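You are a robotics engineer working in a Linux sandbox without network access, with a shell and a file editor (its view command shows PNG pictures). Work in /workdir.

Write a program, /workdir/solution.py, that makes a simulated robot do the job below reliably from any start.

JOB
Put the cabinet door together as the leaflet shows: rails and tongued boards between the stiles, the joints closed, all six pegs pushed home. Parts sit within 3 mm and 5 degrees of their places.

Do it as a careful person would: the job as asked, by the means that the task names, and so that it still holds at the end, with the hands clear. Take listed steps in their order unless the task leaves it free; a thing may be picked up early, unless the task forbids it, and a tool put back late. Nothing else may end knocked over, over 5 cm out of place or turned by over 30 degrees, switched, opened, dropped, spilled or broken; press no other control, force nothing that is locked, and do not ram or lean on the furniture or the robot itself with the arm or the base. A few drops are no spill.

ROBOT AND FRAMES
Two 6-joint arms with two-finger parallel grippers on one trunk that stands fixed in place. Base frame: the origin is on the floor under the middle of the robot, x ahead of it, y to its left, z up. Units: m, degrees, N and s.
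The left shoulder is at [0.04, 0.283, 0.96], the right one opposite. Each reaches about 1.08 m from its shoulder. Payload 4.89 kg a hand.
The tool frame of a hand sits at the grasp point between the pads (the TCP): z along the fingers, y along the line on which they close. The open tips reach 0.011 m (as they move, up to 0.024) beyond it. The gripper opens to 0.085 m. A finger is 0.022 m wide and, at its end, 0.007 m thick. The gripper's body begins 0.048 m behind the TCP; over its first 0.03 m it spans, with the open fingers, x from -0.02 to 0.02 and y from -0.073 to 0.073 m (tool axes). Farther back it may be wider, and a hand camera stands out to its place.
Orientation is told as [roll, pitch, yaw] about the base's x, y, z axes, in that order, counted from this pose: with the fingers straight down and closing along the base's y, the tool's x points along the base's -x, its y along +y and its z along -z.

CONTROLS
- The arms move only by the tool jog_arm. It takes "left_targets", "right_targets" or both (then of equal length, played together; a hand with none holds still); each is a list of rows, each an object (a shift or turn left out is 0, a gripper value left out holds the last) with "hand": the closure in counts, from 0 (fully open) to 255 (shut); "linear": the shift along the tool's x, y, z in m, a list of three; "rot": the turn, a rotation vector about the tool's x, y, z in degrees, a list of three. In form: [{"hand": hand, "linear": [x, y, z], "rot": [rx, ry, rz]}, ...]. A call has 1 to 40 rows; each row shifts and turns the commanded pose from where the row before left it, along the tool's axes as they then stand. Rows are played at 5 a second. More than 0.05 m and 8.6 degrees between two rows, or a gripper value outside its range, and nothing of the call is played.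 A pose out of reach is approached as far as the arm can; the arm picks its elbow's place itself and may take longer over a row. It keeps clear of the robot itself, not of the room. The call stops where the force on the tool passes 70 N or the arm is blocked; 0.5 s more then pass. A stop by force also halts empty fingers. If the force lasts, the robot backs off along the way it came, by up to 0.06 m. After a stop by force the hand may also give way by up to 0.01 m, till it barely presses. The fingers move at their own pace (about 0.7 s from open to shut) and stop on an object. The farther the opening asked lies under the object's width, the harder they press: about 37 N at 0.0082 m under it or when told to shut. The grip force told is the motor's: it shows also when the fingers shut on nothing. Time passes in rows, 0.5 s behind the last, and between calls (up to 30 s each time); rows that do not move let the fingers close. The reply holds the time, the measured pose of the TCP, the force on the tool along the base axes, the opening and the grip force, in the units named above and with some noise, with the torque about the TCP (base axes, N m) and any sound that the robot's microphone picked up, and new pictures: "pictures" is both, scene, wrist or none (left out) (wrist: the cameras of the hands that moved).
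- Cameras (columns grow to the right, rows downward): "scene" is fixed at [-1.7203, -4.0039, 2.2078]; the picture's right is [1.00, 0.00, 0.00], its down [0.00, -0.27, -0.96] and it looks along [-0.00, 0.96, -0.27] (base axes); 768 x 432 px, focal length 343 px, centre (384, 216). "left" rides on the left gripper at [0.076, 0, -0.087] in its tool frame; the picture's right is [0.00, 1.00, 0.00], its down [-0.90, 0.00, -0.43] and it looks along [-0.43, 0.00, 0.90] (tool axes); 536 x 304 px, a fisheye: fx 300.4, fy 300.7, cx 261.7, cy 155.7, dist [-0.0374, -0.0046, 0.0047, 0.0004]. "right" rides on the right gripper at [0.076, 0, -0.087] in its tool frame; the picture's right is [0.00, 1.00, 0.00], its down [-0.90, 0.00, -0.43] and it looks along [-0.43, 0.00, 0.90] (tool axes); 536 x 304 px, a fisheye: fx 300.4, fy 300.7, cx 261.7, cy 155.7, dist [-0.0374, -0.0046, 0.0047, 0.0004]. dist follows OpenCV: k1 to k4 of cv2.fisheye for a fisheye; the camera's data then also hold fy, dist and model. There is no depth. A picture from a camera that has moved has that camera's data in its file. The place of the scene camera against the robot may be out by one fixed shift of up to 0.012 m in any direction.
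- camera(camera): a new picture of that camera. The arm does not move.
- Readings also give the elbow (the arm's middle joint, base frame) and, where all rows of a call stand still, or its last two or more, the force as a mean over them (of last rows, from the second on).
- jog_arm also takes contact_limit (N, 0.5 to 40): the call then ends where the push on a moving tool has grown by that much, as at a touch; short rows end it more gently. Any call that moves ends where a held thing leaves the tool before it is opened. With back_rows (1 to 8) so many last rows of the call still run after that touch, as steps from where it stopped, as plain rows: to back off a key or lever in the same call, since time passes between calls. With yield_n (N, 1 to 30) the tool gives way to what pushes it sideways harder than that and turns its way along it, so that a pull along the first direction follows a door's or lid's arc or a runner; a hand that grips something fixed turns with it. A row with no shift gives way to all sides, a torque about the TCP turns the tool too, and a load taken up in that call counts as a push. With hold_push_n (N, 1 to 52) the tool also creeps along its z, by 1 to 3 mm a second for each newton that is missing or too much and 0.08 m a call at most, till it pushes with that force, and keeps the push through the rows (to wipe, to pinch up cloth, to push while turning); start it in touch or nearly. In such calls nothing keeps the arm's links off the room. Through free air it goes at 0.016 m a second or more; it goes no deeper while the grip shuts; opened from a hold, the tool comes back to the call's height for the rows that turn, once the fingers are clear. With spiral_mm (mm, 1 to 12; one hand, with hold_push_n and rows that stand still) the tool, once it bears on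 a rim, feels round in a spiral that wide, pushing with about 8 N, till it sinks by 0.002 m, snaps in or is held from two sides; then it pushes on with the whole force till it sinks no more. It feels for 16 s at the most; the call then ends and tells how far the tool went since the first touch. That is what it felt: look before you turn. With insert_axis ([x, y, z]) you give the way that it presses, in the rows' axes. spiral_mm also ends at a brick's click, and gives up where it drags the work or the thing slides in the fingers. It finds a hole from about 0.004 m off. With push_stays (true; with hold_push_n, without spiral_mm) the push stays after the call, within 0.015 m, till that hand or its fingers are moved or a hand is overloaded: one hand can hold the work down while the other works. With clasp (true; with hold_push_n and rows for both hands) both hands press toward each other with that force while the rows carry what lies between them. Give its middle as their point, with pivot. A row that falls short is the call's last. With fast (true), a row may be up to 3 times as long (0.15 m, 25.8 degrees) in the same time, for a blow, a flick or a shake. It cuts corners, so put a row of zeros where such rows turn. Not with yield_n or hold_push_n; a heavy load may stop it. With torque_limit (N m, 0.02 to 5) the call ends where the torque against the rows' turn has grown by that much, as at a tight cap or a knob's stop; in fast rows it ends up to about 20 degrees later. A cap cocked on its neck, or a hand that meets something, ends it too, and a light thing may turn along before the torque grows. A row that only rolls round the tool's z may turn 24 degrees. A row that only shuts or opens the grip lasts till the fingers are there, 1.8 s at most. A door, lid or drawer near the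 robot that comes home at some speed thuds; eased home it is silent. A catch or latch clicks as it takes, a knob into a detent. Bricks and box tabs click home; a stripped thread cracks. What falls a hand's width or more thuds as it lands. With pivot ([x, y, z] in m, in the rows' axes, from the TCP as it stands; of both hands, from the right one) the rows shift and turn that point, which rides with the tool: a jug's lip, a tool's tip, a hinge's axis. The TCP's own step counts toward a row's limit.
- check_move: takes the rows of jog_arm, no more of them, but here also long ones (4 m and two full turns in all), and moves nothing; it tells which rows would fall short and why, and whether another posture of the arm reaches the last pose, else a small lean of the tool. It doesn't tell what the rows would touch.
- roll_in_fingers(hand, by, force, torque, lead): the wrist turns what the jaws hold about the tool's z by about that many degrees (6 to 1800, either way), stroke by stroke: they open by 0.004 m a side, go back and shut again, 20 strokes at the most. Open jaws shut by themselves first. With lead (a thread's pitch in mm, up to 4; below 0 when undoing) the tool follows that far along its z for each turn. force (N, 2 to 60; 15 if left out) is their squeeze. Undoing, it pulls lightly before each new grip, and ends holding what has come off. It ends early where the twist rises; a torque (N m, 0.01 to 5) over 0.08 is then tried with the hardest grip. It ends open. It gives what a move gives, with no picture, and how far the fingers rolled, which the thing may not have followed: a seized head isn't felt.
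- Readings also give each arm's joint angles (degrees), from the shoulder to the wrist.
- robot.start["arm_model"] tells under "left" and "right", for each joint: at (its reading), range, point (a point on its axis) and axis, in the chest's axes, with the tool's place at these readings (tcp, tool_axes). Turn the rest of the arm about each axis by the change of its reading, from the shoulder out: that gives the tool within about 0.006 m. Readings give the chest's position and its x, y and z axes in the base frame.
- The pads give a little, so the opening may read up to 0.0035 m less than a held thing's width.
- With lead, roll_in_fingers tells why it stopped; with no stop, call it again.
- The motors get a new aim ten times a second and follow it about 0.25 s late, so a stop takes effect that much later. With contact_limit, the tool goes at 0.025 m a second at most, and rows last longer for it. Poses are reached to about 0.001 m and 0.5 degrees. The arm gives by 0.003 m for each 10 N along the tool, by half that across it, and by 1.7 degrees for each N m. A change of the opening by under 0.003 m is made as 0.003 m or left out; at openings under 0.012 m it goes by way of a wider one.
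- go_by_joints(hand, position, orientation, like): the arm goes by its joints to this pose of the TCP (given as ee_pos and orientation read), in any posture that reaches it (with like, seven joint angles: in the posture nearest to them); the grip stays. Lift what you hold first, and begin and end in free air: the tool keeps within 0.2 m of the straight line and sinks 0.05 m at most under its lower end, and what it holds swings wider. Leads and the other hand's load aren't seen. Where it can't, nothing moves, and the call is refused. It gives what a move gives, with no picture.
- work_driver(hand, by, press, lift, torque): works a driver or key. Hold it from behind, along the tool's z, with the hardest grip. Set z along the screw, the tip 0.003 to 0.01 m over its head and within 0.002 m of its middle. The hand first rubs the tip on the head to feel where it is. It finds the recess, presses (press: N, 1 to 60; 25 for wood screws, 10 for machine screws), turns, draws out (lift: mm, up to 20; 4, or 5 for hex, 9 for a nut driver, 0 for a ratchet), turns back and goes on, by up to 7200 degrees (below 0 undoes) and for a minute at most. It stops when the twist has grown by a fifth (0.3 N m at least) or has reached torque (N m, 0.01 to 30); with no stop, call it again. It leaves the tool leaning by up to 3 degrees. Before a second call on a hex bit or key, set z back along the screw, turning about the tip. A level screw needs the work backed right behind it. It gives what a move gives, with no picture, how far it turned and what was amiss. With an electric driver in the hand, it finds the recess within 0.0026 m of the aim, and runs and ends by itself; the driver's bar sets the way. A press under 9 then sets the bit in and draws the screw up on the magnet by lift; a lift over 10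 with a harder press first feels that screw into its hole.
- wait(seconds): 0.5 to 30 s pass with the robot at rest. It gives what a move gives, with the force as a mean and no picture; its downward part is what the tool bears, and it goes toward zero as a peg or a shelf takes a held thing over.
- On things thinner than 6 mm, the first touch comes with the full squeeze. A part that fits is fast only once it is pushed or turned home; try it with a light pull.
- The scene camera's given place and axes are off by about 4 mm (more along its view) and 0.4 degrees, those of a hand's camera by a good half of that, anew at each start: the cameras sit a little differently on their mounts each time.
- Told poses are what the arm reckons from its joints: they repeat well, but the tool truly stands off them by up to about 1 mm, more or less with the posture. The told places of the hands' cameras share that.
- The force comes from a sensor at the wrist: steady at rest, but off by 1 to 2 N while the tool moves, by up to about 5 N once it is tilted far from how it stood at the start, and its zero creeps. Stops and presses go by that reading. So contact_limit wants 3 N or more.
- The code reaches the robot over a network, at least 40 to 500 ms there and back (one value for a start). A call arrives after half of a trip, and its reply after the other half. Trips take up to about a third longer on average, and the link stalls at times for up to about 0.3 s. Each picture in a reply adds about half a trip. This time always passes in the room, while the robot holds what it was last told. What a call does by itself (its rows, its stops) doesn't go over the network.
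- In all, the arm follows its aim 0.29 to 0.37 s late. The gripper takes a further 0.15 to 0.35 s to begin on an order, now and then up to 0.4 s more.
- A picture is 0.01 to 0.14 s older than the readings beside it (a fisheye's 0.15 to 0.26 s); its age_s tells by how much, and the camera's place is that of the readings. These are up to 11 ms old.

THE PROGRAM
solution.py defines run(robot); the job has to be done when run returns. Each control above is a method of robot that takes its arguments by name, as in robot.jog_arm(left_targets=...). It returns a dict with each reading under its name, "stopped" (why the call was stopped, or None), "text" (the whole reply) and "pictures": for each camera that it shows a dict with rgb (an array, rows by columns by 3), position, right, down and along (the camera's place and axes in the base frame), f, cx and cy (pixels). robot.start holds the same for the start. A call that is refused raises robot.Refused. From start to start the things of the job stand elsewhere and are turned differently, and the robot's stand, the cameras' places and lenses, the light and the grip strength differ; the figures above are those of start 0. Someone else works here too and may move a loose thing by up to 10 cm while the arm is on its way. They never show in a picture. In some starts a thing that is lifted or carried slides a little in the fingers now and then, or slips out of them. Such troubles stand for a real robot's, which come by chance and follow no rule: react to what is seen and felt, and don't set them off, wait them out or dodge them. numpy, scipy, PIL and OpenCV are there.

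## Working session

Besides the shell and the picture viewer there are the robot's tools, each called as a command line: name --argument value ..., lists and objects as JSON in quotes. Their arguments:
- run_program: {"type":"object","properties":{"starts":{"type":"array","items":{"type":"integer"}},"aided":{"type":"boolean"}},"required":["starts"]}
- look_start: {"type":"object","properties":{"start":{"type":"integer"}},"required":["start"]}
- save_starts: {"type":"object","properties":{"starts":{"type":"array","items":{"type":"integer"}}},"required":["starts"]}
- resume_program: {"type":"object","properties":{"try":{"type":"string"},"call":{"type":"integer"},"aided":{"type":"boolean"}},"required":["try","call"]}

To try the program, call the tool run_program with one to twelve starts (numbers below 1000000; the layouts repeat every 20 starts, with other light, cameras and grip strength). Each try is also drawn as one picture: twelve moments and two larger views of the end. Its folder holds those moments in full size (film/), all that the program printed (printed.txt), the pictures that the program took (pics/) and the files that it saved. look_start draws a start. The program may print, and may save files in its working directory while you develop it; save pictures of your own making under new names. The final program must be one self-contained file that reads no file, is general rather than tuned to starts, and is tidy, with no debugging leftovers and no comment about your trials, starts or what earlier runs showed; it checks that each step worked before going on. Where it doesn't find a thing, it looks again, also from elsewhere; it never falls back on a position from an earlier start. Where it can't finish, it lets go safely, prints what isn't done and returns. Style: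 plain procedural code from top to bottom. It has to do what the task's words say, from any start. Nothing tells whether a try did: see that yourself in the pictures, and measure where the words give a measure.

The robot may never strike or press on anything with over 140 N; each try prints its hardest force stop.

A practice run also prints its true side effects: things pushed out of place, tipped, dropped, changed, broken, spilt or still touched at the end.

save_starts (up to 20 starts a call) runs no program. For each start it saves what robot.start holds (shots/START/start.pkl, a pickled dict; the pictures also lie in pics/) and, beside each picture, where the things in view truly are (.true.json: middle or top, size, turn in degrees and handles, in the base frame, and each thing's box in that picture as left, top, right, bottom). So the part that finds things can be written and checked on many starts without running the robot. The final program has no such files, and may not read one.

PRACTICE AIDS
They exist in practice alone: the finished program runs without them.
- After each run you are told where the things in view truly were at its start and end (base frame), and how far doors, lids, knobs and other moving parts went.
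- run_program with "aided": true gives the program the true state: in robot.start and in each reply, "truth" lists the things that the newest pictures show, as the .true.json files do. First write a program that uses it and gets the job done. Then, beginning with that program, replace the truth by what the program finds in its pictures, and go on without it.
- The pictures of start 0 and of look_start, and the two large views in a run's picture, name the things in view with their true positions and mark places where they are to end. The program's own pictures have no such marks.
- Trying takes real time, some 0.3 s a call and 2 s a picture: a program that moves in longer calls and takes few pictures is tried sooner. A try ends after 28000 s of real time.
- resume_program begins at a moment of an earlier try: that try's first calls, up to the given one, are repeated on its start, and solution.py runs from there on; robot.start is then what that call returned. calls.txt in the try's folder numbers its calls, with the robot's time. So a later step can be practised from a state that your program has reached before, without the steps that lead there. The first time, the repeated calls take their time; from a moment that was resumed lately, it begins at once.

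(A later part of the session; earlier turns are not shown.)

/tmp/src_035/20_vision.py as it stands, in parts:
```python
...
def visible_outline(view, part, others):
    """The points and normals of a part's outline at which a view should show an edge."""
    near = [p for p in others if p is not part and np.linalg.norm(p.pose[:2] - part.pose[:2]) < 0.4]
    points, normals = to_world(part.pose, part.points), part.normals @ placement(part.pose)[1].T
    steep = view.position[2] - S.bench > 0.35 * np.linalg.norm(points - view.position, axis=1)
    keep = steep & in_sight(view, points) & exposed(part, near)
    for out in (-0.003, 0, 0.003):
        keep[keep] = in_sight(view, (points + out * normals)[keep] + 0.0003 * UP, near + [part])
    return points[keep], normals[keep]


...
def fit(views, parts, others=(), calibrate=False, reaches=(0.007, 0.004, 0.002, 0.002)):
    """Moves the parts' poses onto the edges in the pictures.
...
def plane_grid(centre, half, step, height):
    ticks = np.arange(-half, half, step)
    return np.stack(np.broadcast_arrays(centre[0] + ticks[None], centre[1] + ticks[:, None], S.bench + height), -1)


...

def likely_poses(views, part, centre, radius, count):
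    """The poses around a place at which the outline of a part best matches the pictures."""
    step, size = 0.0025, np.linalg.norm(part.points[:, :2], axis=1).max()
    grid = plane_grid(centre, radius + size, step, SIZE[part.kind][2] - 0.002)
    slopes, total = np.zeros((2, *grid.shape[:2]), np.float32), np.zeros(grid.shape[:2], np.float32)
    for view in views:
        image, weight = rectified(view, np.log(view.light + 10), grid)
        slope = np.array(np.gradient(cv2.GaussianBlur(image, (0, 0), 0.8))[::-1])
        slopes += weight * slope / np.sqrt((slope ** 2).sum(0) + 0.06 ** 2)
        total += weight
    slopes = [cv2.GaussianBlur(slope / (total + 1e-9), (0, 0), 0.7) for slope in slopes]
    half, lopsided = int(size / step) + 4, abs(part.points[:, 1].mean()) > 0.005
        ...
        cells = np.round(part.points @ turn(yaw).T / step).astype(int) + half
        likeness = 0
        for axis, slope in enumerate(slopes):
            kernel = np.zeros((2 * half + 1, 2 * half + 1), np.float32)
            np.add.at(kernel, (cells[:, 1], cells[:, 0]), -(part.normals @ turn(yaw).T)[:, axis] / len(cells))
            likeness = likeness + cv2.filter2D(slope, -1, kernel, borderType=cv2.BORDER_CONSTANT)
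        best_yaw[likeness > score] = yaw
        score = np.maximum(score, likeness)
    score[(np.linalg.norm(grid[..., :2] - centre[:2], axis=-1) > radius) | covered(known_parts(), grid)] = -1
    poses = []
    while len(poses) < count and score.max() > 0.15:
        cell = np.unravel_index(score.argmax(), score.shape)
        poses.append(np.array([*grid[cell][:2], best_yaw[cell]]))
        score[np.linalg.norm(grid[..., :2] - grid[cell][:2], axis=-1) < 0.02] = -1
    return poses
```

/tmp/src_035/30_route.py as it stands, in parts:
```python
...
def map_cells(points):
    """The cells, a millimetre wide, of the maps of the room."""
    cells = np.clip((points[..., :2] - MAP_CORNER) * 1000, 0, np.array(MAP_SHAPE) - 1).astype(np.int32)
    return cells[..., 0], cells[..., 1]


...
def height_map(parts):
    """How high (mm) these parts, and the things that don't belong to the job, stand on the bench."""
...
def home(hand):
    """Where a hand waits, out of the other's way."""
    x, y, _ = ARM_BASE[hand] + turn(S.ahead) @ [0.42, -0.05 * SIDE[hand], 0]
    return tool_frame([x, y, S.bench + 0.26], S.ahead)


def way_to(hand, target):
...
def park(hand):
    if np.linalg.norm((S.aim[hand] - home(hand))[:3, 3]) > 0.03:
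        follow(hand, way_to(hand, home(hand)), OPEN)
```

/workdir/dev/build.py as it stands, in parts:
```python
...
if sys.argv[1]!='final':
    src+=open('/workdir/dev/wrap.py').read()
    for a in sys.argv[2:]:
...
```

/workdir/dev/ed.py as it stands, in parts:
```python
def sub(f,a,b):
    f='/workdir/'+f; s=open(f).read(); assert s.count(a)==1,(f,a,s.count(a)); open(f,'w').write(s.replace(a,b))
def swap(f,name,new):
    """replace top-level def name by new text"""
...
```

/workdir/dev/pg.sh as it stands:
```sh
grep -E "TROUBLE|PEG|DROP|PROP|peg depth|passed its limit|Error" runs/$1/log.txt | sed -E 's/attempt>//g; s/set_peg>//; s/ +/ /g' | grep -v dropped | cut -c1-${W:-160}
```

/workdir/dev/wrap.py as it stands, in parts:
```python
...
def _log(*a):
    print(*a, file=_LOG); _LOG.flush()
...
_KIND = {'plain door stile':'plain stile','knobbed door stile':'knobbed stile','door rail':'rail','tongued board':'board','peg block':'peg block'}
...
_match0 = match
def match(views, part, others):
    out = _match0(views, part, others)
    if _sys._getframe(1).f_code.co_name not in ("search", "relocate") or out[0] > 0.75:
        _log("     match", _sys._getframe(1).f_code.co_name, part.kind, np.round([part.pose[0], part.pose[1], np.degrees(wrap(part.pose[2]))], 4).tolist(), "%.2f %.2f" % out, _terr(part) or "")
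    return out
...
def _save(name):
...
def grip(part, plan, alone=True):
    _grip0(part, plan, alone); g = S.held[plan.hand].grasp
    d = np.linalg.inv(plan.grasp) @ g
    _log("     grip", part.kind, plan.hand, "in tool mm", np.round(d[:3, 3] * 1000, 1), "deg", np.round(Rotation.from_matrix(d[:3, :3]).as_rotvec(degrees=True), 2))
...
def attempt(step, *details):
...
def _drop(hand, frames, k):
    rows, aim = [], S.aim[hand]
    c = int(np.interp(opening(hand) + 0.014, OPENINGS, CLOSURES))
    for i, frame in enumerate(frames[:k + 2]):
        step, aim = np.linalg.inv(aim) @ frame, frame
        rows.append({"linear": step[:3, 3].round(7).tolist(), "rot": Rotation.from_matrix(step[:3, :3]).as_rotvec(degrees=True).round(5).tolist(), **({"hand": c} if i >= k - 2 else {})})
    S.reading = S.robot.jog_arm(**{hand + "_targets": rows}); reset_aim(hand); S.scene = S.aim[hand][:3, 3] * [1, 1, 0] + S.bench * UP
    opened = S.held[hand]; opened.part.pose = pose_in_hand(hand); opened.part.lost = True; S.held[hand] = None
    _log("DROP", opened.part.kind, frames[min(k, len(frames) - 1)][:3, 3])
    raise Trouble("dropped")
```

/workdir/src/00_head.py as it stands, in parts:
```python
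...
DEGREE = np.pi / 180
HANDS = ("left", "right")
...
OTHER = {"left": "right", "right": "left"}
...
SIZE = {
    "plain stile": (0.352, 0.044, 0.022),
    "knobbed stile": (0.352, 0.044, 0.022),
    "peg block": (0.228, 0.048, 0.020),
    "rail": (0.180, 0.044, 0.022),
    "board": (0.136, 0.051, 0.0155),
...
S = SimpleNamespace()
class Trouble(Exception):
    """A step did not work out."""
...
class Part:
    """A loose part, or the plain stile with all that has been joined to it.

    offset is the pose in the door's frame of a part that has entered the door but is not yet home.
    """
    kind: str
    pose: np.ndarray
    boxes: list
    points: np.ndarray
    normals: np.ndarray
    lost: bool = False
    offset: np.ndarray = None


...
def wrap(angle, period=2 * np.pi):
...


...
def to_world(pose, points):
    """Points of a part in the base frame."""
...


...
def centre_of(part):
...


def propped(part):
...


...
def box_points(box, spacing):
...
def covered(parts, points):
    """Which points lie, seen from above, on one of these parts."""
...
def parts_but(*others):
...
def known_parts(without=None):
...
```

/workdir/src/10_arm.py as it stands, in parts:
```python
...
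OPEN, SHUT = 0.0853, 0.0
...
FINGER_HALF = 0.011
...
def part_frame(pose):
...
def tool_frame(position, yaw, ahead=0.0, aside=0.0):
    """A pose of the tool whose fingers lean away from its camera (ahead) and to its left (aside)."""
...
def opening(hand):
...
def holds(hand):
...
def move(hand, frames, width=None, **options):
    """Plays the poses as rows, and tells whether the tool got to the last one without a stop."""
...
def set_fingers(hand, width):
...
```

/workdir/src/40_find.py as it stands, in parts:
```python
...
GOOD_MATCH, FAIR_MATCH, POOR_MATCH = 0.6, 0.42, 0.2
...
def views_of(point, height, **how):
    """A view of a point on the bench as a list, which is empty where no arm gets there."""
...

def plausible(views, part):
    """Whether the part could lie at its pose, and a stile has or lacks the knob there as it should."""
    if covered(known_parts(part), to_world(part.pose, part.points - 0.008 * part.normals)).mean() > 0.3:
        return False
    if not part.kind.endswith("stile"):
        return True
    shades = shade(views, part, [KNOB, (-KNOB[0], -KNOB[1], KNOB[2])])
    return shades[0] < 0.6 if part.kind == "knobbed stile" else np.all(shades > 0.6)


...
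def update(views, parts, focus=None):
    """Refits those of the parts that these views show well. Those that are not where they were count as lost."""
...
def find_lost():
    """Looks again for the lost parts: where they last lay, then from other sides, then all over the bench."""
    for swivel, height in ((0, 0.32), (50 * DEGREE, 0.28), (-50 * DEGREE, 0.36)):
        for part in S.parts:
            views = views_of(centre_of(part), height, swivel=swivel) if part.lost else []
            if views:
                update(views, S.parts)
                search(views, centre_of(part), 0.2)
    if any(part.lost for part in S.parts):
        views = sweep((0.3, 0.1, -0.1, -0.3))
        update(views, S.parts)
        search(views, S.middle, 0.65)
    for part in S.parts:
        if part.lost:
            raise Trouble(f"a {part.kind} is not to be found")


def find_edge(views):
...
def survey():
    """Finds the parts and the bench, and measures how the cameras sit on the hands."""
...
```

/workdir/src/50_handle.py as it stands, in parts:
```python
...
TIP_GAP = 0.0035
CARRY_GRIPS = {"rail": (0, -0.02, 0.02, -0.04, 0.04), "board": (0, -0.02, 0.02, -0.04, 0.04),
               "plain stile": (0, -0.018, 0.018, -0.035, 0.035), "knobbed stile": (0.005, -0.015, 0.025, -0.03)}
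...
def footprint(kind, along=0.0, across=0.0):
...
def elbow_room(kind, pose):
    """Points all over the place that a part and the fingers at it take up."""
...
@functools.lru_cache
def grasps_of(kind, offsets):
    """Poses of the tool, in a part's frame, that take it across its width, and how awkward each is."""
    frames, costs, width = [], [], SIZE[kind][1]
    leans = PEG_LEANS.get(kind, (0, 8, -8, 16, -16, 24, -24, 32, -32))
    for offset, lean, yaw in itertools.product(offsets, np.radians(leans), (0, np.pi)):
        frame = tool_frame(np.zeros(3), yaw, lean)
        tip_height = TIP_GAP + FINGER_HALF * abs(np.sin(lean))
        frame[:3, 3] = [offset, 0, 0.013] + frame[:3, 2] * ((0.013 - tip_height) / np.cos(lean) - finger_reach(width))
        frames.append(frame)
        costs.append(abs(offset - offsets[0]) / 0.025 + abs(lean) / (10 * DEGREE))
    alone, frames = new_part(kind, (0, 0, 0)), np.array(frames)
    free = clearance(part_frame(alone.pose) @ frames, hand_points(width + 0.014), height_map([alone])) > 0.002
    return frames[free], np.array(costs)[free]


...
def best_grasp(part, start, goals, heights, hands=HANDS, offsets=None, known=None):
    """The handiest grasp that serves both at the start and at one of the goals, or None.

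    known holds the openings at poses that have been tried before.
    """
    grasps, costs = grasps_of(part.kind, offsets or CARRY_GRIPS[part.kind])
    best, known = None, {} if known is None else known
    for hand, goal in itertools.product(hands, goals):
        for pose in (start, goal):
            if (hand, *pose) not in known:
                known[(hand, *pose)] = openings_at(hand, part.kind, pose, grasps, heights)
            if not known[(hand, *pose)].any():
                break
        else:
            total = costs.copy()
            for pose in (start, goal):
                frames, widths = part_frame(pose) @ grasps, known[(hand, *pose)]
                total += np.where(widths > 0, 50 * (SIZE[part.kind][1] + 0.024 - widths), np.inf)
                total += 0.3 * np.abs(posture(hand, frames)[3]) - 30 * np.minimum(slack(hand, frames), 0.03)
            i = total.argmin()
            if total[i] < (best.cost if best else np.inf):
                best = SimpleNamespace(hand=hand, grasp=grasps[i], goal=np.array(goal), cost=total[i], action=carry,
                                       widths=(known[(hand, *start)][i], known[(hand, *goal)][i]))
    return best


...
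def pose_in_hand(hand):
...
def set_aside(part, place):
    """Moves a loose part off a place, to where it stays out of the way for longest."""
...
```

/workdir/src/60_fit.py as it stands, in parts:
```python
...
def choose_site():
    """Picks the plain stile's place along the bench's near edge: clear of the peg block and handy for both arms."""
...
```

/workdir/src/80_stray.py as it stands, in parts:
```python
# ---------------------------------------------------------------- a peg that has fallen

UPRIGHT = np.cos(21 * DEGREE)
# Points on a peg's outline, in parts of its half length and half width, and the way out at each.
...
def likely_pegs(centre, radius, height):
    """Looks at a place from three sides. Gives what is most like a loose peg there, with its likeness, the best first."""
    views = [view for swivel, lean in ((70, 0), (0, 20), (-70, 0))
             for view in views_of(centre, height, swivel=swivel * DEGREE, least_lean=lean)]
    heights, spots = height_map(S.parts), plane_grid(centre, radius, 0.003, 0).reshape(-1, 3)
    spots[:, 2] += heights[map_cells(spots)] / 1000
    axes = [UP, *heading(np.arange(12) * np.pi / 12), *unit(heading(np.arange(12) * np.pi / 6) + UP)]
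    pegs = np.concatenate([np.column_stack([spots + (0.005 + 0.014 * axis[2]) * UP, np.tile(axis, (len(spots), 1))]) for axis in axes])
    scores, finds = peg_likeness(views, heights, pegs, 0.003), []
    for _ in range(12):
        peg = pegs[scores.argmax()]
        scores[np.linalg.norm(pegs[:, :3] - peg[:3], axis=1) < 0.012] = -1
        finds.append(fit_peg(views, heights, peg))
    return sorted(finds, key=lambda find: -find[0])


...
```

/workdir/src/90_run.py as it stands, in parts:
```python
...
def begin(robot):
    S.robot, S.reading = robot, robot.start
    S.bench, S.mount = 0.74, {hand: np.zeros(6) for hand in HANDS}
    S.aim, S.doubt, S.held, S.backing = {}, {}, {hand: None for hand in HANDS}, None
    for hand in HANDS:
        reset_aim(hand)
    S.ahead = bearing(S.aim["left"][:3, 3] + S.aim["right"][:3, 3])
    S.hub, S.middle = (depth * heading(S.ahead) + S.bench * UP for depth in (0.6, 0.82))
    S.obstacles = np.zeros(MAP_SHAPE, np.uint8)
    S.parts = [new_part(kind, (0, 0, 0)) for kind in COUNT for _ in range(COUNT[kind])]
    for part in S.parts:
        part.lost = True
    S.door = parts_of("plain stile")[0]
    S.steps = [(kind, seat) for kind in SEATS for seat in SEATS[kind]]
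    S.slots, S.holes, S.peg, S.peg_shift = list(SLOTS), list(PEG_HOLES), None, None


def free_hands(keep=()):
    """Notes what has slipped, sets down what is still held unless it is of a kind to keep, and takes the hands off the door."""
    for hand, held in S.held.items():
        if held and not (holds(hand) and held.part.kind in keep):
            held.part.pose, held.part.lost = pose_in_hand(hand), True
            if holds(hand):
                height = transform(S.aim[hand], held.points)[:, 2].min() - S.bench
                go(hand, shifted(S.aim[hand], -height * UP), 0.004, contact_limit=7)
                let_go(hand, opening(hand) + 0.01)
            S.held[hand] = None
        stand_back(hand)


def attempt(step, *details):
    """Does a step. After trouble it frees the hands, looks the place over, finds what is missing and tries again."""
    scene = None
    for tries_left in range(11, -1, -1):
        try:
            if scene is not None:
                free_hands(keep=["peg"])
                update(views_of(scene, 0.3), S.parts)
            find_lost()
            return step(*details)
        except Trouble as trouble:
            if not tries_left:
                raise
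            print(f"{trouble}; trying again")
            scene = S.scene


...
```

```bash
cd /workdir && cp -r src /tmp/src_041 && python3 - <<'E'
exec(open('dev/ed.py').read())
sub('src/20_vision.py','''    near = [p for p in others if p is not part and np.linalg.norm(p.pose[:2] - part.pose[:2]) < 0.4]
''','''    near = [p for p in others if p is not part and np.linalg.norm(p.pose[:2] - part.pose[:2]) < 0.4 and not propped(part)]
''')
sub('src/20_vision.py','''def likely_poses(views, part, centre, radius, count):
    """The poses around a place at which the outline of a part best matches the pictures."""''','''def likely_poses(views, part, centre, radius, count, lift=0.0):
    """The poses around a place at which the outline of a part best matches the pictures; with a lift, also over other parts."""''')
sub('src/20_vision.py','step, SIZE[part.kind][2] - 0.002)','step, SIZE[part.kind][2] - 0.002 + lift)')
sub('src/20_vision.py','| covered(known_parts(), grid)] = -1','| covered([] if lift else known_parts(), grid)] = -1')
sub('src/40_find.py','''def plausible(views, part):
    """Whether the part could lie at its pose, and a stile has or lacks the knob there as it should."""
    if covered(known_parts(part), to_world(part.pose, part.points - 0.008 * part.normals)).mean() > 0.3:
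        return False
''','''def views_around(point, height):
    """Views of a point from three sides."""
    return [view for swivel, lean in ((70, 0), (0, 20), (-70, 0))
            for view in views_of(point, height, swivel=swivel * DEGREE, least_lean=lean)]


def plausible(views, part):
    """Whether the part could lie at its pose, and a stile has or lacks the knob there as it should."""
    if not propped(part) and covered(known_parts(part), to_world(part.pose, part.points - 0.008 * part.normals)).mean() > 0.3:
        return False
''')
sub('src/80_stray.py','''    views = [view for swivel, lean in ((70, 0), (0, 20), (-70, 0))
             for view in views_of(centre, height, swivel=swivel * DEGREE, least_lean=lean)]
    heights, spots = height_map(S.parts), plane_grid(centre, radius, 0.003, 0).reshape(-1, 3)
''','''    views, heights, spots = views_around(centre, height), height_map(S.parts), plane_grid(centre, radius, 0.003, 0).reshape(-1, 3)
''')
sub('src/80_stray.py','''# ---------------------------------------------------------------- a peg that has fallen

''','''# ---------------------------------------------------------------- things that have fallen

# Lift, pitch and roll of a part that lies flat, with an end or a side on another part, or wholly on it.
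RESTS = [(0, 0, 0), (0.01, 0.12, 0), (0.01, -0.12, 0), (0.01, 0, 0.4), (0.01, 0, -0.4), (0.02, 0, 0), (0.02, 0.22, 0), (0.02, -0.22, 0)]


def fit_fallen(views, part):
    """The pose that the views bear out best for a part that has fallen and may lie on others, or None."""
    finds, flips = [], (0, np.pi) if part.kind.endswith("stile") else (0,)
    for view in views:
        for pose, flip, rest in itertools.product(likely_poses([view], part, centre_of(part), 0.15, 4, lift=0.01), flips, RESTS):
            trial = replace(part, pose=np.array([*pose[:2], pose[2] + flip, *rest]))
            fit(views, [trial])
            share, shown = match(views, trial, [])
            if trial.pose[3] < 0.004:
                trial.pose = trial.pose[:3]
            if share > FAIR_MATCH and shown > 0.5 and plausible(views, trial):
                finds.append((share, tuple(trial.pose)))
    return np.array(max(finds)[1]) if finds else None


def lay_flat(part):
    """Finds a part that has slipped out of the fingers, and sets it aside if it has come to lie on others."""
    part.lost = True
    views = views_around(centre_of(part), 0.27)
    pose = fit_fallen(views, part)
    part.pose, part.lost = part.pose[:3] if pose is None else pose, pose is None
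    if propped(part):
        update(views, parts_but(part))
        set_aside(part, elbow_room(part.kind, part.pose))


''')
sub('src/50_handle.py','''def grasps_of(kind, offsets):
    """Poses of the tool, in a part's frame, that take it across its width, and how awkward each is."""''','''def grasps_of(kind, offsets, rises):
    """Poses of the tool, in a part's frame, that take it across its width, and how awkward each is."""''')
sub('src/50_handle.py','''    for offset, lean, yaw in itertools.product(offsets, np.radians(leans), (0, np.pi)):
        frame = tool_frame(np.zeros(3), yaw, lean)
        tip_height = TIP_GAP + FINGER_HALF * abs(np.sin(lean))
''','''    for offset, rise, lean, yaw in itertools.product(offsets, rises, np.radians(leans), (0, np.pi)):
        frame = tool_frame(np.zeros(3), yaw, lean)
        tip_height = TIP_GAP + rise + FINGER_HALF * abs(np.sin(lean))
''')
sub('src/50_handle.py','''/ 0.025 + abs(lean) / (10 * DEGREE))''','''/ 0.025 + rise / 0.005 + abs(lean) / (10 * DEGREE))''')
sub('src/50_handle.py','''    grasps, costs = grasps_of(part.kind, offsets or CARRY_GRIPS[part.kind])
''','''    rises = (0, 0.005) if propped(part) and part in S.parts else (0,)
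    grasps, costs = grasps_of(part.kind, offsets or CARRY_GRIPS[part.kind], rises)
''')
sub('src/90_run.py','''            held.part.pose, held.part.lost = pose_in_hand(hand), True
''','''            held.part.pose, held.part.lost = np.append(pose_in_hand(hand), [0, 0, 0]), True
''')
sub('src/90_run.py','''                free_hands(keep=["peg"])
''','''                free_hands(keep=["peg"])
                for part in filter(propped, S.parts):
                    lay_flat(part)
''')
sub('dev/wrap.py','''    opened = S.held[hand]; opened.part.pose = pose_in_hand(hand); opened.part.lost = True; S.held[hand] = None
''','''    opened = S.held[hand]; set_fingers(hand, opening(hand)); set_fingers(hand, SHUT)
    if holds(hand): _log("DROP still held")
''')
open('dev/wrap.py','a').write('''_ff0 = fit_fallen
def fit_fallen(views, part):
    _save("fallen_%d" % S.parts.index(part)); t = _time.process_time(); o = _ff0(views, part)
    c = [t for t in _TRUTH if _KIND.get(t["name"]) == part.kind]
    _log("     PROP", part.kind, None if o is None else (o * [1, 1, 57.3, 1000, 57.3, 57.3][:len(o)]).round(3), "%.2f" % (0 if o is None else _match0(views, replace(part, pose=o), [])[0]),
         [(t["centre"], t["yaw"], t["tilt"]) for t in c if np.linalg.norm(part.pose[:2] - t["centre"][:2]) < 0.15], "cpu %.0f" % (_time.process_time() - t))
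    return o
''')
E
cat > dev/e7.py <<'E'
def _main(robot):
    _run1 = globals().get("_BLOB"); begin(robot)
    if not _run1: survey(); choose_site()
    rng = np.random.default_rng(int(abs(S.middle[1]) * 1e6) + 1)
    for n in range(8):
        done = []
        def step():
            if done: return
            for _ in range(300):
                loose = [p for p in S.parts if p.kind != "peg block" and (p is not S.door or len(p.boxes) == 1)]
                part = loose[rng.integers(len(loose))]
                under = parts_but(part)[rng.integers(len(S.parts) - 1)]
                if under.kind == "peg block" and rng.random() < 0.6: continue
                box = under.boxes[rng.integers(len(under.boxes))]
                at = to_world(under.pose, rng.uniform(*box)) + np.append(rng.normal(size=2) * 0.02, 0)
                yaw = under.pose[2] + (rng.uniform(-np.pi, np.pi) if rng.random() < 0.65 else rng.normal() * 0.1)
                heights = height_map(parts_but(part)); goal = np.array([*at[:2], yaw])
                cells = map_cells(to_world(goal, box_points(footprint(part.kind, 0.03, 0.03), 0.005)))
                if S.off_bench[cells].any() or heights[cells].max() == 255: continue
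                goal = np.array([*goal, heights[cells].max() / 1000 + 0.025, 0, 0])
                plan = best_grasp(part, part.pose, [goal], heights)
                if plan: break
            grip(part, plan); done.append(1); hand = plan.hand
            target = part_frame(goal) @ S.held[hand].grasp
            frames = way_to(hand, target); park(OTHER[hand])
            _log("DROP plan", part.kind, "on", under.kind)
            while len(frames) > 38: move(hand, frames[:10]); frames = frames[10:]
            _drop(hand, frames + [target], len(frames))
        attempt(step)
    for h in HANDS: park(h)
E
python3 dev/build.py dev dev/e7.py
```

```text
2177 lines
```

run_program --starts '[128,117,103]' --aided true

```text
start 128: the program ran to its end; ended at 769 s after 366 calls; force stops 0; side effects: none; picture: runs/042_start128/film.png
truly, at the start (base frame, m): plain door stile middle [1.014, -0.024, 0.751], turned -78.0 degrees; knobbed door stile middle [0.811, -0.003, 0.764], turned -95.0 degrees; door rail middle [0.924, 0.215, 0.751], turned -91.0 degrees; door rail middle [0.916, 0.285, 0.751], turned -96.0 degrees; door rail middle [0.93, 0.391, 0.751], turned -72.0 degrees; tongued board middle [0.763, -0.246, 0.749], turned -92.0 degrees; tongued board middle [0.856, -0.441, 0.749], turned -96.0 degrees; tongued board middle [0.982, -0.273, 0.749], turned -80.0 degrees; tongued board middle [0.944, -0.356, 0.749], turned -87.0 degrees; door peg middle [0.73, 0.398, 0.768], turned -76.0 degrees; door peg middle [0.739, 0.361, 0.768], turned -76.0 degrees; door peg middle [0.748, 0.324, 0.768], turned -76.0 degrees; door peg middle [0.757, 0.287, 0.768], turned -76.0 degrees; door peg middle [0.767, 0.25, 0.768], turned -76.0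 degrees; door peg middle [0.776, 0.213, 0.768], turned -76.0 degrees; peg block middle [0.753, 0.306, 0.75], turned -76.0 degrees
truly, at the end (base frame, m): plain door stile middle [1.014, -0.024, 0.751], turned -78.0 degrees; knobbed door stile middle [0.811, -0.003, 0.764], turned -95.0 degrees; door rail middle [0.924, 0.215, 0.751], turned -91.0 degrees; door rail middle [0.916, 0.285, 0.751], turned -96.0 degrees; door rail middle [0.93, 0.391, 0.751], turned -72.0 degrees; tongued board middle [0.78, -0.364, 0.749], turned 120.0 degrees; tongued board middle [0.938, -0.299, 0.767], turned -23.0 degrees; tongued board middle [0.908, -0.227, 0.749], turned -78.0 degrees; tongued board middle [0.944, -0.356, 0.749], turned -87.0 degrees; door peg middle [0.73, 0.398, 0.768], turned -76.0 degrees; door peg middle [0.739, 0.361, 0.768], turned -76.0 degrees; door peg middle [0.748, 0.324, 0.768], turned -76.0 degrees; door peg middle [0.757, 0.287, 0.768], turned -76.0 degrees; door peg middle [0.767, 0.25, 0.768], turned -76.0 degrees; door peg middle [0.776, 0.213, 0.768], turned -76.0 degrees; peg block middle [0.753, 0.306, 0.75], turned -76.0 degrees
ine 1946, in attempt
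    find_lost()
    ~~~~~~~~~^^
  File "solution.py", line 898, in find_lost
    raise Trouble(f"a {part.kind} is not to be found")
<run_path>.Trouble: a board is not to be found

calls 366 real 493

start 117: the program ran to its end; ended at 660 s after 285 calls; force stops 0; side effects: none; picture: runs/042_start117/film.png
truly, at the start (base frame, m): plain door stile middle [0.941, -0.028, 0.751], turned -124.0 degrees; knobbed door stile middle [0.72, -0.053, 0.764], turned -85.0 degrees; door rail middle [0.893, 0.173, 0.751], turned -91.0 degrees; door rail middle [0.953, 0.248, 0.751], turned -92.0 degrees; door rail middle [0.899, 0.379, 0.751], turned 107.0 degrees; tongued board middle [0.758, -0.304, 0.749], turned -95.0 degrees; tongued board middle [0.786, -0.42, 0.749], turned -114.0 degrees; tongued board middle [0.949, -0.341, 0.749], turned -91.0 degrees; tongued board middle [0.974, -0.443, 0.749], turned -90.0 degrees; door peg middle [0.732, 0.356, 0.768], turned -92.0 degrees; door peg middle [0.731, 0.318, 0.768], turned -92.0 degrees; door peg middle [0.729, 0.28, 0.768], turned -92.0 degrees; door peg middle [0.728, 0.242, 0.768], turned -92.0 degrees; door peg middle [0.727, 0.204, 0.768], turned -92.0 degrees; door peg middle [0.726, 0.166, 0.768], turned -92.0 degrees; peg block middle [0.729, 0.261, 0.75], turned -92.0 degrees
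truly, at the end (base frame, m): plain door stile middle [0.941, -0.028, 0.751], turned -124.0 degrees; knobbed door stile middle [0.72, -0.053, 0.764], turned -85.0 degrees; door rail middle [0.894, 0.173, 0.751], turned -91.0 degrees; door rail middle [0.991, 0.309, 0.751], turned 90.0 degrees; door rail middle [0.899, 0.379, 0.751], turned 107.0 degrees; tongued board middle [0.9, -0.291, 0.749], turned 90.0 degrees; tongued board middle [0.75, -0.316, 0.749], turned -90.0 degrees; tongued board middle [0.88, -0.516, 0.749], turned 90.0 degrees; tongued board middle [0.94, -0.441, 0.749], turned 90.0 degrees; door peg middle [0.732, 0.356, 0.768], turned -92.0 degrees; door peg middle [0.731, 0.318, 0.768], turned -92.0 degrees; door peg middle [0.729, 0.28, 0.768], turned -92.0 degrees; door peg middle [0.728, 0.242, 0.768], turned -92.0 degrees; door peg middle [0.727, 0.204, 0.768], turned -92.0 degrees; door peg middle [0.726, 0.166, 0.768], turned -92.0 degrees; peg block middle [0.729, 0.261, 0.75], turned -92.0 degrees
calls 285 real 437

start 103: the program ran to its end; ended at 581 s after 256 calls; force stops 0; side effects: none; picture: runs/042_start103/film.png
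truly, at the start (base frame, m): plain door stile middle [0.884, -0.019, 0.751], turned 42.0 degrees; knobbed door stile middle [0.664, -0.067, 0.764], turned -87.0 degrees; door rail middle [0.863, 0.166, 0.751], turned -90.0 degrees; door rail middle [0.888, 0.244, 0.751], turned -83.0 degrees; door rail middle [0.876, 0.374, 0.751], turned -60.0 degrees; tongued board middle [0.749, -0.341, 0.749], turned -87.0 degrees; tongued board middle [0.762, -0.459, 0.749], turned -101.0 degrees; tongued board middle [0.911, -0.268, 0.749], turned -97.0 degrees; tongued board middle [0.964, -0.459, 0.749], turned -85.0 degrees; door peg middle [0.724, 0.354, 0.768], turned -105.0 degrees; door peg middle [0.714, 0.317, 0.768], turned -105.0 degrees; door peg middle [0.704, 0.28, 0.768], turned -105.0 degrees; door peg middle [0.695, 0.243, 0.768], turned -105.0 degrees; door peg middle [0.685, 0.207, 0.768], turned -105.0 degrees; door peg middle [0.676, 0.17, 0.768], turned -105.0 degrees; peg block middle [0.7, 0.262, 0.75], turned -105.0 degrees
truly, at the end (base frame, m): plain door stile middle [0.884, -0.019, 0.751], turned 42.0 degrees; knobbed door stile middle [0.664, -0.067, 0.764], turned -87.0 degrees; door rail middle [0.901, -0.562, 0.751], turned -90.0 degrees; door rail middle [0.889, 0.243, 0.751], turned -82.0 degrees; door rail middle [0.936, -0.046, 0.751], turned -41.0 degrees; tongued board middle [0.946, 0.164, 0.749], turned -59.0 degrees; tongued board middle [0.865, 0.363, 0.749], turned -72.0 degrees; tongued board middle [0.9, -0.287, 0.749], turned -90.0 degrees; tongued board middle [0.816, 0.293, 0.749], turned 93.0 degrees; door peg middle [0.724, 0.354, 0.768], turned -105.0 degrees; door peg middle [0.714, 0.317, 0.768], turned -105.0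 degrees; door peg middle [0.704, 0.28, 0.768], turned -105.0 degrees; door peg middle [0.695, 0.243, 0.768], turned -105.0 degrees; door peg middle [0.685, 0.207, 0.768], turned -105.0 degrees; door peg middle [0.676, 0.17, 0.768], turned -105.0 degrees; peg block middle [0.7, 0.262, 0.75], turned -105.0 degrees
calls 256 real 388
```

```bash
cd /workdir; for r in 042_start128 042_start117 042_start103; do echo == $r; W=190 dev/pg.sh $r | grep -v "DROP [a-z]* *[a-z]* \[" ; done
```

```text
== 042_start128
DROP plan board on board
 PROP board [ 0.897 -0.463 167.239 18.114 0.071 -0.249] 0.74 [([0.897, -0.463, 0.767], -103.0, 0), ([0.856, -0.441, 0.749], -96.0, 0), ([0.944, -0.356, 0.749], -87.0, 0)] cpu 3
DROP plan board on board
 PROP board [ 0.907 -0.227 12.196] 0.79 [([0.938, -0.299, 0.767], -23.0, 0), ([0.908, -0.227, 0.749], -78.0, 0), ([0.944, -0.356, 0.749], -87.0, 0)] cpu 3
 !! TROUBLE find_lost a board is not to be found
 !! TROUBLE find_lost a board is not to be found
 !! TROUBLE find_lost a board is not to be found
 !! TROUBLE find_lost a board is not to be found
 !! TROUBLE find_lost a board is not to be found
 !! TROUBLE find_lost a board is not to be found
 !! TROUBLE find_lost a board is not to be found
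 !! TROUBLE find_lost a board is not to be found
 !! TROUBLE find_lost a board is not to be found
 !! TROUBLE find_lost a board is not to be found
 !! TROUBLE find_lost a board is not to be found
== 042_start117
DROP plan board on board
 PROP board [ 0.767 -0.45 20.999 15.224 -9.859 9.759] 0.75 [([0.758, -0.304, 0.749], -95.0, 0), ([0.786, -0.42, 0.749], -114.0, 0), ([0.766, -0.452, 0.764], -67.0, 14)] cpu 3
 !! TROUBLE step>grip>grip the board is not in the fingers as it should be
DROP plan board on board
 PROP board [ 0.793 -0.402 175.414 17.938 -0.233 -0.306] 0.77 [([0.793, -0.402, 0.767], -95.0, 0), ([0.786, -0.42, 0.749], -114.0, 0)] cpu 3
DROP plan board on board
 PROP board [ 0.837 -0.24 164.129 9.075 0.227 20.009] 1.00 [([0.889, -0.316, 0.749], 60.0, 0), ([0.838, -0.236, 0.757], -106.0, 21)] cpu 3
DROP plan board on board
 PROP board [ 0.797 -0.437 152.416 18.555 -0.196 -0.222] 0.69 [([0.798, -0.436, 0.767], -118.0, 0), ([0.786, -0.42, 0.749], -114.0, 0), ([0.87, -0.541, 0.749], -90.0, 0), ([0.94, -0.441, 0.7
DROP plan rail on rail
 PROP rail [ 0.849 0.168 70.638 21.576 -0.045 0.722] 0.92 [([0.893, 0.173, 0.751], -91.0, 0), ([0.849, 0.169, 0.773], 161.0, 0)] cpu 4
DROP plan board on plain stile
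 PROP board [ 0.899 -0.15 39.109 17.473 6.585 21.049] 0.99 [([0.903, -0.152, 0.765], 126.0, 23)] cpu 3
DROP plan board on board
 PROP board [ 0.883 -0.299 28.179 17.46 -0.455 -0.721] 0.85 [([0.9, -0.291, 0.749], 90.0, 0), ([0.883, -0.299, 0.767], 118.0, 0)] cpu 3
DROP plan board on board
 PROP board [ 0.831 -0.441 51.161 8.813 -0.223 -19.522] 0.94 [([0.829, -0.439, 0.757], -39.0, 20), ([0.88, -0.516, 0.749], 90.0, 0), ([0.94, -0.441, 0.749], 90.0, 0)] cpu 3
== 042_start103
DROP plan rail on plain stile
 PROP rail [ 0.935 -0.044 49.296] 0.84 [([0.936, -0.046, 0.751], -41.0, 0)] cpu 4
DROP plan board on board
 PROP board [ 0.711 -0.29 103.57 19.98 4.928 -14.019] 0.45 [([0.749, -0.341, 0.749], -87.0, 0), ([0.707, -0.292, 0.769], -166.0, 2)] cpu 3
DROP plan board on rail
 PROP board [ 0.862 0.258 18.446 21.387 -0.42 -0.434] 0.94 [([0.861, 0.257, 0.771], -72.0, 0)] cpu 3
DROP plan rail on board
 PROP rail [ 0.901 -0.413 36.754 12.346 -7.292 10.665] 0.94 [([0.901, -0.417, 0.762], -52.0, 12)] cpu 4
DROP plan board on plain stile
 PROP board [ 0.854 0.03 11.684 12.136 -7.827 -12.164] 0.77 [([0.851, 0.031, 0.762], -80.0, 14)] cpu 3
DROP plan board on rail
 PROP board [ 0.878 -0.524 0.281 14.855 -0.367 -31.623] 0.79 [([0.878, -0.52, 0.761], 90.0, 32)] cpu 3
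DROP plan board on rail
 PROP board [0.817 0.294 3.101] 0.91 [([0.865, 0.363, 0.749], -72.0, 0), ([0.816, 0.293, 0.749], 93.0, 0)] cpu 3
DROP plan board on board
 PROP board [ 0.803 0.267 41.416 18.422 0.594 -5.849] 0.78 [([0.801, 0.267, 0.769], -48.0, 5), ([0.865, 0.363, 0.749], -72.0, 0), ([0.816, 0.293, 0.749], 93.0, 0)] cpu 3
```

```bash
cd /workdir && grep -n -B9 -A12 "not in the fingers" runs/042_start117/log.txt | sed -E 's/attempt>//g' | cut -c1-210; grep -c "LAID OFF" runs/042_*/log.txt; grep "LAID OFF" runs/042_*/log.txt | cut -c1-100
```

```text
220-     match update plain stile [0.9412, -0.0283, 55.6488] 1.00 0.41 (-0.1 -0.4 -0.4)
221-     match update board [0.8701, -0.5413, 0.1614] 0.62 0.66 (0.1 -0.3 0.2)
222-     match update board [0.7865, -0.4206, 156.2396] 0.50 1.00 (0.8 -0.4 0.2)
223-69 t=166 grip>grip>close_in>set_fingers L 1  [0.7484, -0.3031, 0.8408] [-0.1, -32.0, -5.2] F [-0.2, -0.6, 0.0] w 0.0745   
224-70 t=169 step>grip>grip>close_in L 15 {'contact_limit': 7} [0.7514, -0.3039, 0.7705] [-0.5, -32.1, -5.0] F [-1.3, -0.9, 4.5] w 0.0753 g1  
225-71 t=172 step>grip>grip>set_fingers L 1  [0.7507, -0.3032, 0.7667] [0.2, -31.7, -5.3] F [-1.2, -0.5, 0.6] w 0.0 g18  
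226-72 step>grip>grip>take_view camera left
227-73 t=174 grip>grip>let_go>set_fingers L 1  [0.7507, -0.3031, 0.7664] [0.2, -31.7, -5.3] F [-0.5, -0.7, -0.2] w 0.0748   
228-74 t=175 step>grip>grip>let_go L 4  [0.7509, -0.3032, 0.8413] [0.1, -31.8, -5.3] F [0.0, -0.8, -0.4] w 0.0748   
229:  !! TROUBLE step>grip>grip the board is not in the fingers as it should be
230-75 t=180 views_of>travel>park>follow L 21  [0.4798, 0.37, 0.9999] [-0.2, 0.1, -0.2] F [-0.7, 0.0, -0.2] w 0.0853   
231-76 t=183 views_of>travel>follow R 10  [0.7477, -0.3037, 0.9528] [0.0, 0.1, 0.0] F [-0.1, -0.4, 0.0] w 0.0853   
232-77 views_of>take_view camera right
233-     match update knobbed stile [0.7202, -0.0532, -84.9155] 1.00 0.73 (0.2 0.2 0.1)
234-     match update rail [0.8931, 0.1736, 177.9057] 0.97 0.46 (0.1 0.6 -1.1)
235-     match update rail [0.9539, 0.2487, 177.9213] 1.00 0.37 (0.9 0.8 -0.1)
236-     match update board [0.8689, -0.5413, -0.2037] 1.00 0.68 (-1.1 -0.3 -0.2)
237-     match update board [0.7857, -0.4201, 156.2495] 1.00 0.91 (-0.3 -0.2 0.2)
238-     match update board [0.9749, -0.4431, -0.22] 1.00 0.42 (0.9 -0.1 -0.2)
239-78 t=185 find_lost>views_of>travel>follow R 4  [0.7507, -0.3019, 0.9728] [0.0, 0.1, 0.0] F [0.1, -0.5, 0.0] w 0.0853   
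240-79 find_lost>views_of>take_view camera right
241-     match update plain stile [0.9409, -0.028, 55.541] 1.00 0.40 (-0.1 0.1 -0.5)
runs/042_start103/log.txt:0
runs/042_start117/log.txt:0
runs/042_start128/log.txt:0
```

```bash
cd /workdir && python3 - <<'E'
exec(open('dev/ed.py').read())
sub('src/00_head.py','''    offset is the pose in the door's frame of a part that has entered the door but is not yet home.
''','''    A fallen part may lie on top of others. offset is the pose in the door's frame of a part
    that has entered the door but is not yet home.
''')
sub('src/00_head.py','''    lost: bool = False
''','''    lost: bool = False
    fallen: bool = False
''')
swap('src/80_stray.py','fit_fallen','''def fit_fallen(views, part):
    """The pose that the views bear out best for a part that has fallen, or None. What clearly lies on top comes first."""
    finds, flips = [], (0, np.pi) if part.kind.endswith("stile") else (0,)
    for view in views:
        for pose, flip, rest in itertools.product(likely_poses([view], part, centre_of(part), 0.15, 4, lift=0.01), flips, RESTS):
            trial = replace(part, pose=np.array([*pose[:2], pose[2] + flip, *rest]))
            fit(views, [trial])
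            share, shown = match(views, trial, [])
            if trial.pose[3] < 0.004:
                trial.pose = trial.pose[:3]
            if share > FAIR_MATCH and shown > 0.5 and plausible(views, trial):
                finds.append((propped(trial) and share > GOOD_MATCH, share, tuple(trial.pose)))
    return np.array(max(finds)[2]) if finds else None
''')
swap('src/80_stray.py','lay_flat','''def lay_flat(part):
    """Looks for a fallen part, and sets it aside if it has come to lie on others."""
    part.pose, part.lost = part.pose[:3], True
    views = views_around(centre_of(part), 0.27)
    pose = fit_fallen(views, part)
    if pose is not None:
        part.pose, part.lost = pose, False
    if propped(part):
        update(views, parts_but(part))
        set_aside(part, elbow_room(part.kind, part.pose))
    part.fallen = False
''')
sub('src/90_run.py','''            held.part.pose, held.part.lost = np.append(pose_in_hand(hand), [0, 0, 0]), True
''','''            held.part.pose, held.part.lost, held.part.fallen = pose_in_hand(hand), True, True
''')
sub('src/90_run.py','''                for part in filter(propped, S.parts):
                    lay_flat(part)
''','''                for part in S.parts:
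                    if part.fallen:
                        lay_flat(part)
''')
sub('src/40_find.py','''        if part.lost:
            raise Trouble(f"a {part.kind} is not to be found")
''','''        if part.lost:
            part.fallen = part.offset is None
            raise Trouble(f"a {part.kind} is not to be found")
''')
sub('dev/e7.py','''                part = loose[rng.integers(len(loose))]
''','''                part = loose[rng.integers(len(loose))]
                if "stile" not in part.kind and rng.random() < 0.8: continue
''')
sub('dev/e7.py','range(300)','range(5000)')
sub('dev/e7.py','rng.random() < 0.6: continue','rng.random() < 0.1: continue')
sub('dev/e7.py','footprint(part.kind, 0.03, 0.03)','footprint(part.kind, 0.01, 0.03)')
E
python3 dev/build.py dev dev/e7.py
```

```text
2184 lines
```

run_program --starts '[128,117,103]' --aided true

```text
start 128: the program ran to its end; ended at 835 s after 337 calls; force stops 0; side effects: none; picture: runs/043_start128/film.png
truly, at the start (base frame, m): plain door stile middle [1.014, -0.024, 0.751], turned -78.0 degrees; knobbed door stile middle [0.811, -0.003, 0.764], turned -95.0 degrees; door rail middle [0.924, 0.215, 0.751], turned -91.0 degrees; door rail middle [0.916, 0.285, 0.751], turned -96.0 degrees; door rail middle [0.93, 0.391, 0.751], turned -72.0 degrees; tongued board middle [0.763, -0.246, 0.749], turned -92.0 degrees; tongued board middle [0.856, -0.441, 0.749], turned -96.0 degrees; tongued board middle [0.982, -0.273, 0.749], turned -80.0 degrees; tongued board middle [0.944, -0.356, 0.749], turned -87.0 degrees; door peg middle [0.73, 0.398, 0.768], turned -76.0 degrees; door peg middle [0.739, 0.361, 0.768], turned -76.0 degrees; door peg middle [0.748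, 0.324, 0.768], turned -76.0 degrees; door peg middle [0.757, 0.287, 0.768], turned -76.0 degrees; door peg middle [0.767, 0.25, 0.768], turned -76.0 degrees; door peg middle [0.776, 0.213, 0.768], turned -76.0 degrees; peg block middle [0.753, 0.306, 0.75], turned -76.0 degrees
truly, at the end (base frame, m): plain door stile middle [1.014, -0.024, 0.751], turned -78.0 degrees; knobbed door stile middle [0.7, -0.214, 0.764], turned 90.0 degrees; door rail middle [0.924, 0.215, 0.751], turned -91.0 degrees; door rail middle [0.916, 0.284, 0.751], turned -95.0 degrees; door rail middle [0.93, 0.391, 0.751], turned -72.0 degrees; tongued board middle [0.84, -0.287, 0.749], turned -91.0 degrees; tongued board middle [0.902, -0.228, 0.749], turned 55.0 degrees; tongued board middle [0.81, -0.514, 0.749], turned -90.0 degrees; tongued board middle [0.96, -0.464, 0.749], turned -90.0 degrees; door peg middle [0.73, 0.398, 0.768], turned -76.0 degrees; door peg middle [0.739, 0.361, 0.768], turned -76.0 degrees; door peg middle [0.748, 0.324, 0.768], turned -76.0 degrees; door peg middle [0.757, 0.287, 0.768], turned -76.0 degrees; door peg middle [0.767, 0.25, 0.768], turned -76.0 degrees; door peg middle [0.776, 0.213, 0.768], turned -76.0 degrees; peg block middle [0.753, 0.306, 0.75], turned -76.0 degrees
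calls 337 real 561

start 117: the program ran to its end; ended at 1058 s after 417 calls; force stops 0; side effects: none; picture: runs/043_start117/film.png
truly, at the start (base frame, m): plain door stile middle [0.941, -0.028, 0.751], turned -124.0 degrees; knobbed door stile middle [0.72, -0.053, 0.764], turned -85.0 degrees; door rail middle [0.893, 0.173, 0.751], turned -91.0 degrees; door rail middle [0.953, 0.248, 0.751], turned -92.0 degrees; door rail middle [0.899, 0.379, 0.751], turned 107.0 degrees; tongued board middle [0.758, -0.304, 0.749], turned -95.0 degrees; tongued board middle [0.786, -0.42, 0.749], turned -114.0 degrees; tongued board middle [0.949, -0.341, 0.749], turned -91.0 degrees; tongued board middle [0.974, -0.443, 0.749], turned -90.0 degrees; door peg middle [0.732, 0.356, 0.768], turned -92.0 degrees; door peg middle [0.731, 0.318, 0.768], turned -92.0 degrees; door peg middle [0.729, 0.28, 0.768], turned -92.0 degrees; door peg middle [0.728, 0.242, 0.768], turned -92.0 degrees; door peg middle [0.727, 0.204, 0.768], turned -92.0 degrees; door peg middle [0.726, 0.166, 0.768], turned -92.0 degrees; peg block middle [0.729, 0.261, 0.75], turned -92.0 degrees
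truly, at the end (base frame, m): plain door stile middle [0.873, -0.143, 0.751], turned 179.0 degrees; knobbed door stile middle [0.864, -0.144, 0.786], turned 162.0 degrees; door rail middle [0.893, 0.176, 0.751], turned -91.0 degrees; door rail middle [0.953, 0.248, 0.751], turned -92.0 degrees; door rail middle [0.899, 0.379, 0.751], turned 107.0 degrees; tongued board middle [0.758, -0.304, 0.749], turned -95.0 degrees; tongued board middle [0.79, -0.39, 0.749], turned 90.0 degrees; tongued board middle [0.948, -0.342, 0.749], turned -91.0 degrees; tongued board middle [0.752, 0.011, 0.749], turned -90.0 degrees; door peg middle [0.803, 0.353, 0.745], turned -134.0 degrees; door peg middle [0.77, 0.326, 0.745], turned 33.0 degrees; door peg middle [0.729, 0.28, 0.768], turned -92.0 degrees; door peg middle [0.728, 0.242, 0.768], turned -92.0 degrees; door peg middle [0.727, 0.204, 0.768], turned -92.0 degrees; door peg middle [0.726, 0.166, 0.768], turned -92.0 degrees; leaflet middle [1.223, -0.09, 0.873], turned -88.0 degrees
~~~~~~~^^^^^^^^^^^^
  File "solution.py", line 1154, in carry
    raise Trouble(f"something lies where the {part.kind} should go")
<run_path>.Trouble: something lies where the knobbed stile should go

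calls 417 real 918

start 103: the program ran to its end; ended at 666 s after 271 calls; force stops 0; side effects: none; picture: runs/043_start103/film.png
truly, at the start (base frame, m): plain door stile middle [0.884, -0.019, 0.751], turned 42.0 degrees; knobbed door stile middle [0.664, -0.067, 0.764], turned -87.0 degrees; door rail middle [0.863, 0.166, 0.751], turned -90.0 degrees; door rail middle [0.888, 0.244, 0.751], turned -83.0 degrees; door rail middle [0.876, 0.374, 0.751], turned -60.0 degrees; tongued board middle [0.749, -0.341, 0.749], turned -87.0 degrees; tongued board middle [0.762, -0.459, 0.749], turned -101.0 degrees; tongued board middle [0.911, -0.268, 0.749], turned -97.0 degrees; tongued board middle [0.964, -0.459, 0.749], turned -85.0 degrees; door peg middle [0.724, 0.354, 0.768], turned -105.0 degrees; door peg middle [0.714, 0.317, 0.768], turned -105.0 degrees; door peg middle [0.704, 0.28, 0.768], turned -105.0 degrees; door peg middle [0.695, 0.243, 0.768], turned -105.0 degrees; door peg middle [0.685, 0.207, 0.768], turned -105.0 degrees; door peg middle [0.676, 0.17, 0.768], turned -105.0 degrees; peg block middle [0.7, 0.262, 0.75], turned -105.0 degrees
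truly, at the end (base frame, m): 
calls 271 real 510
```

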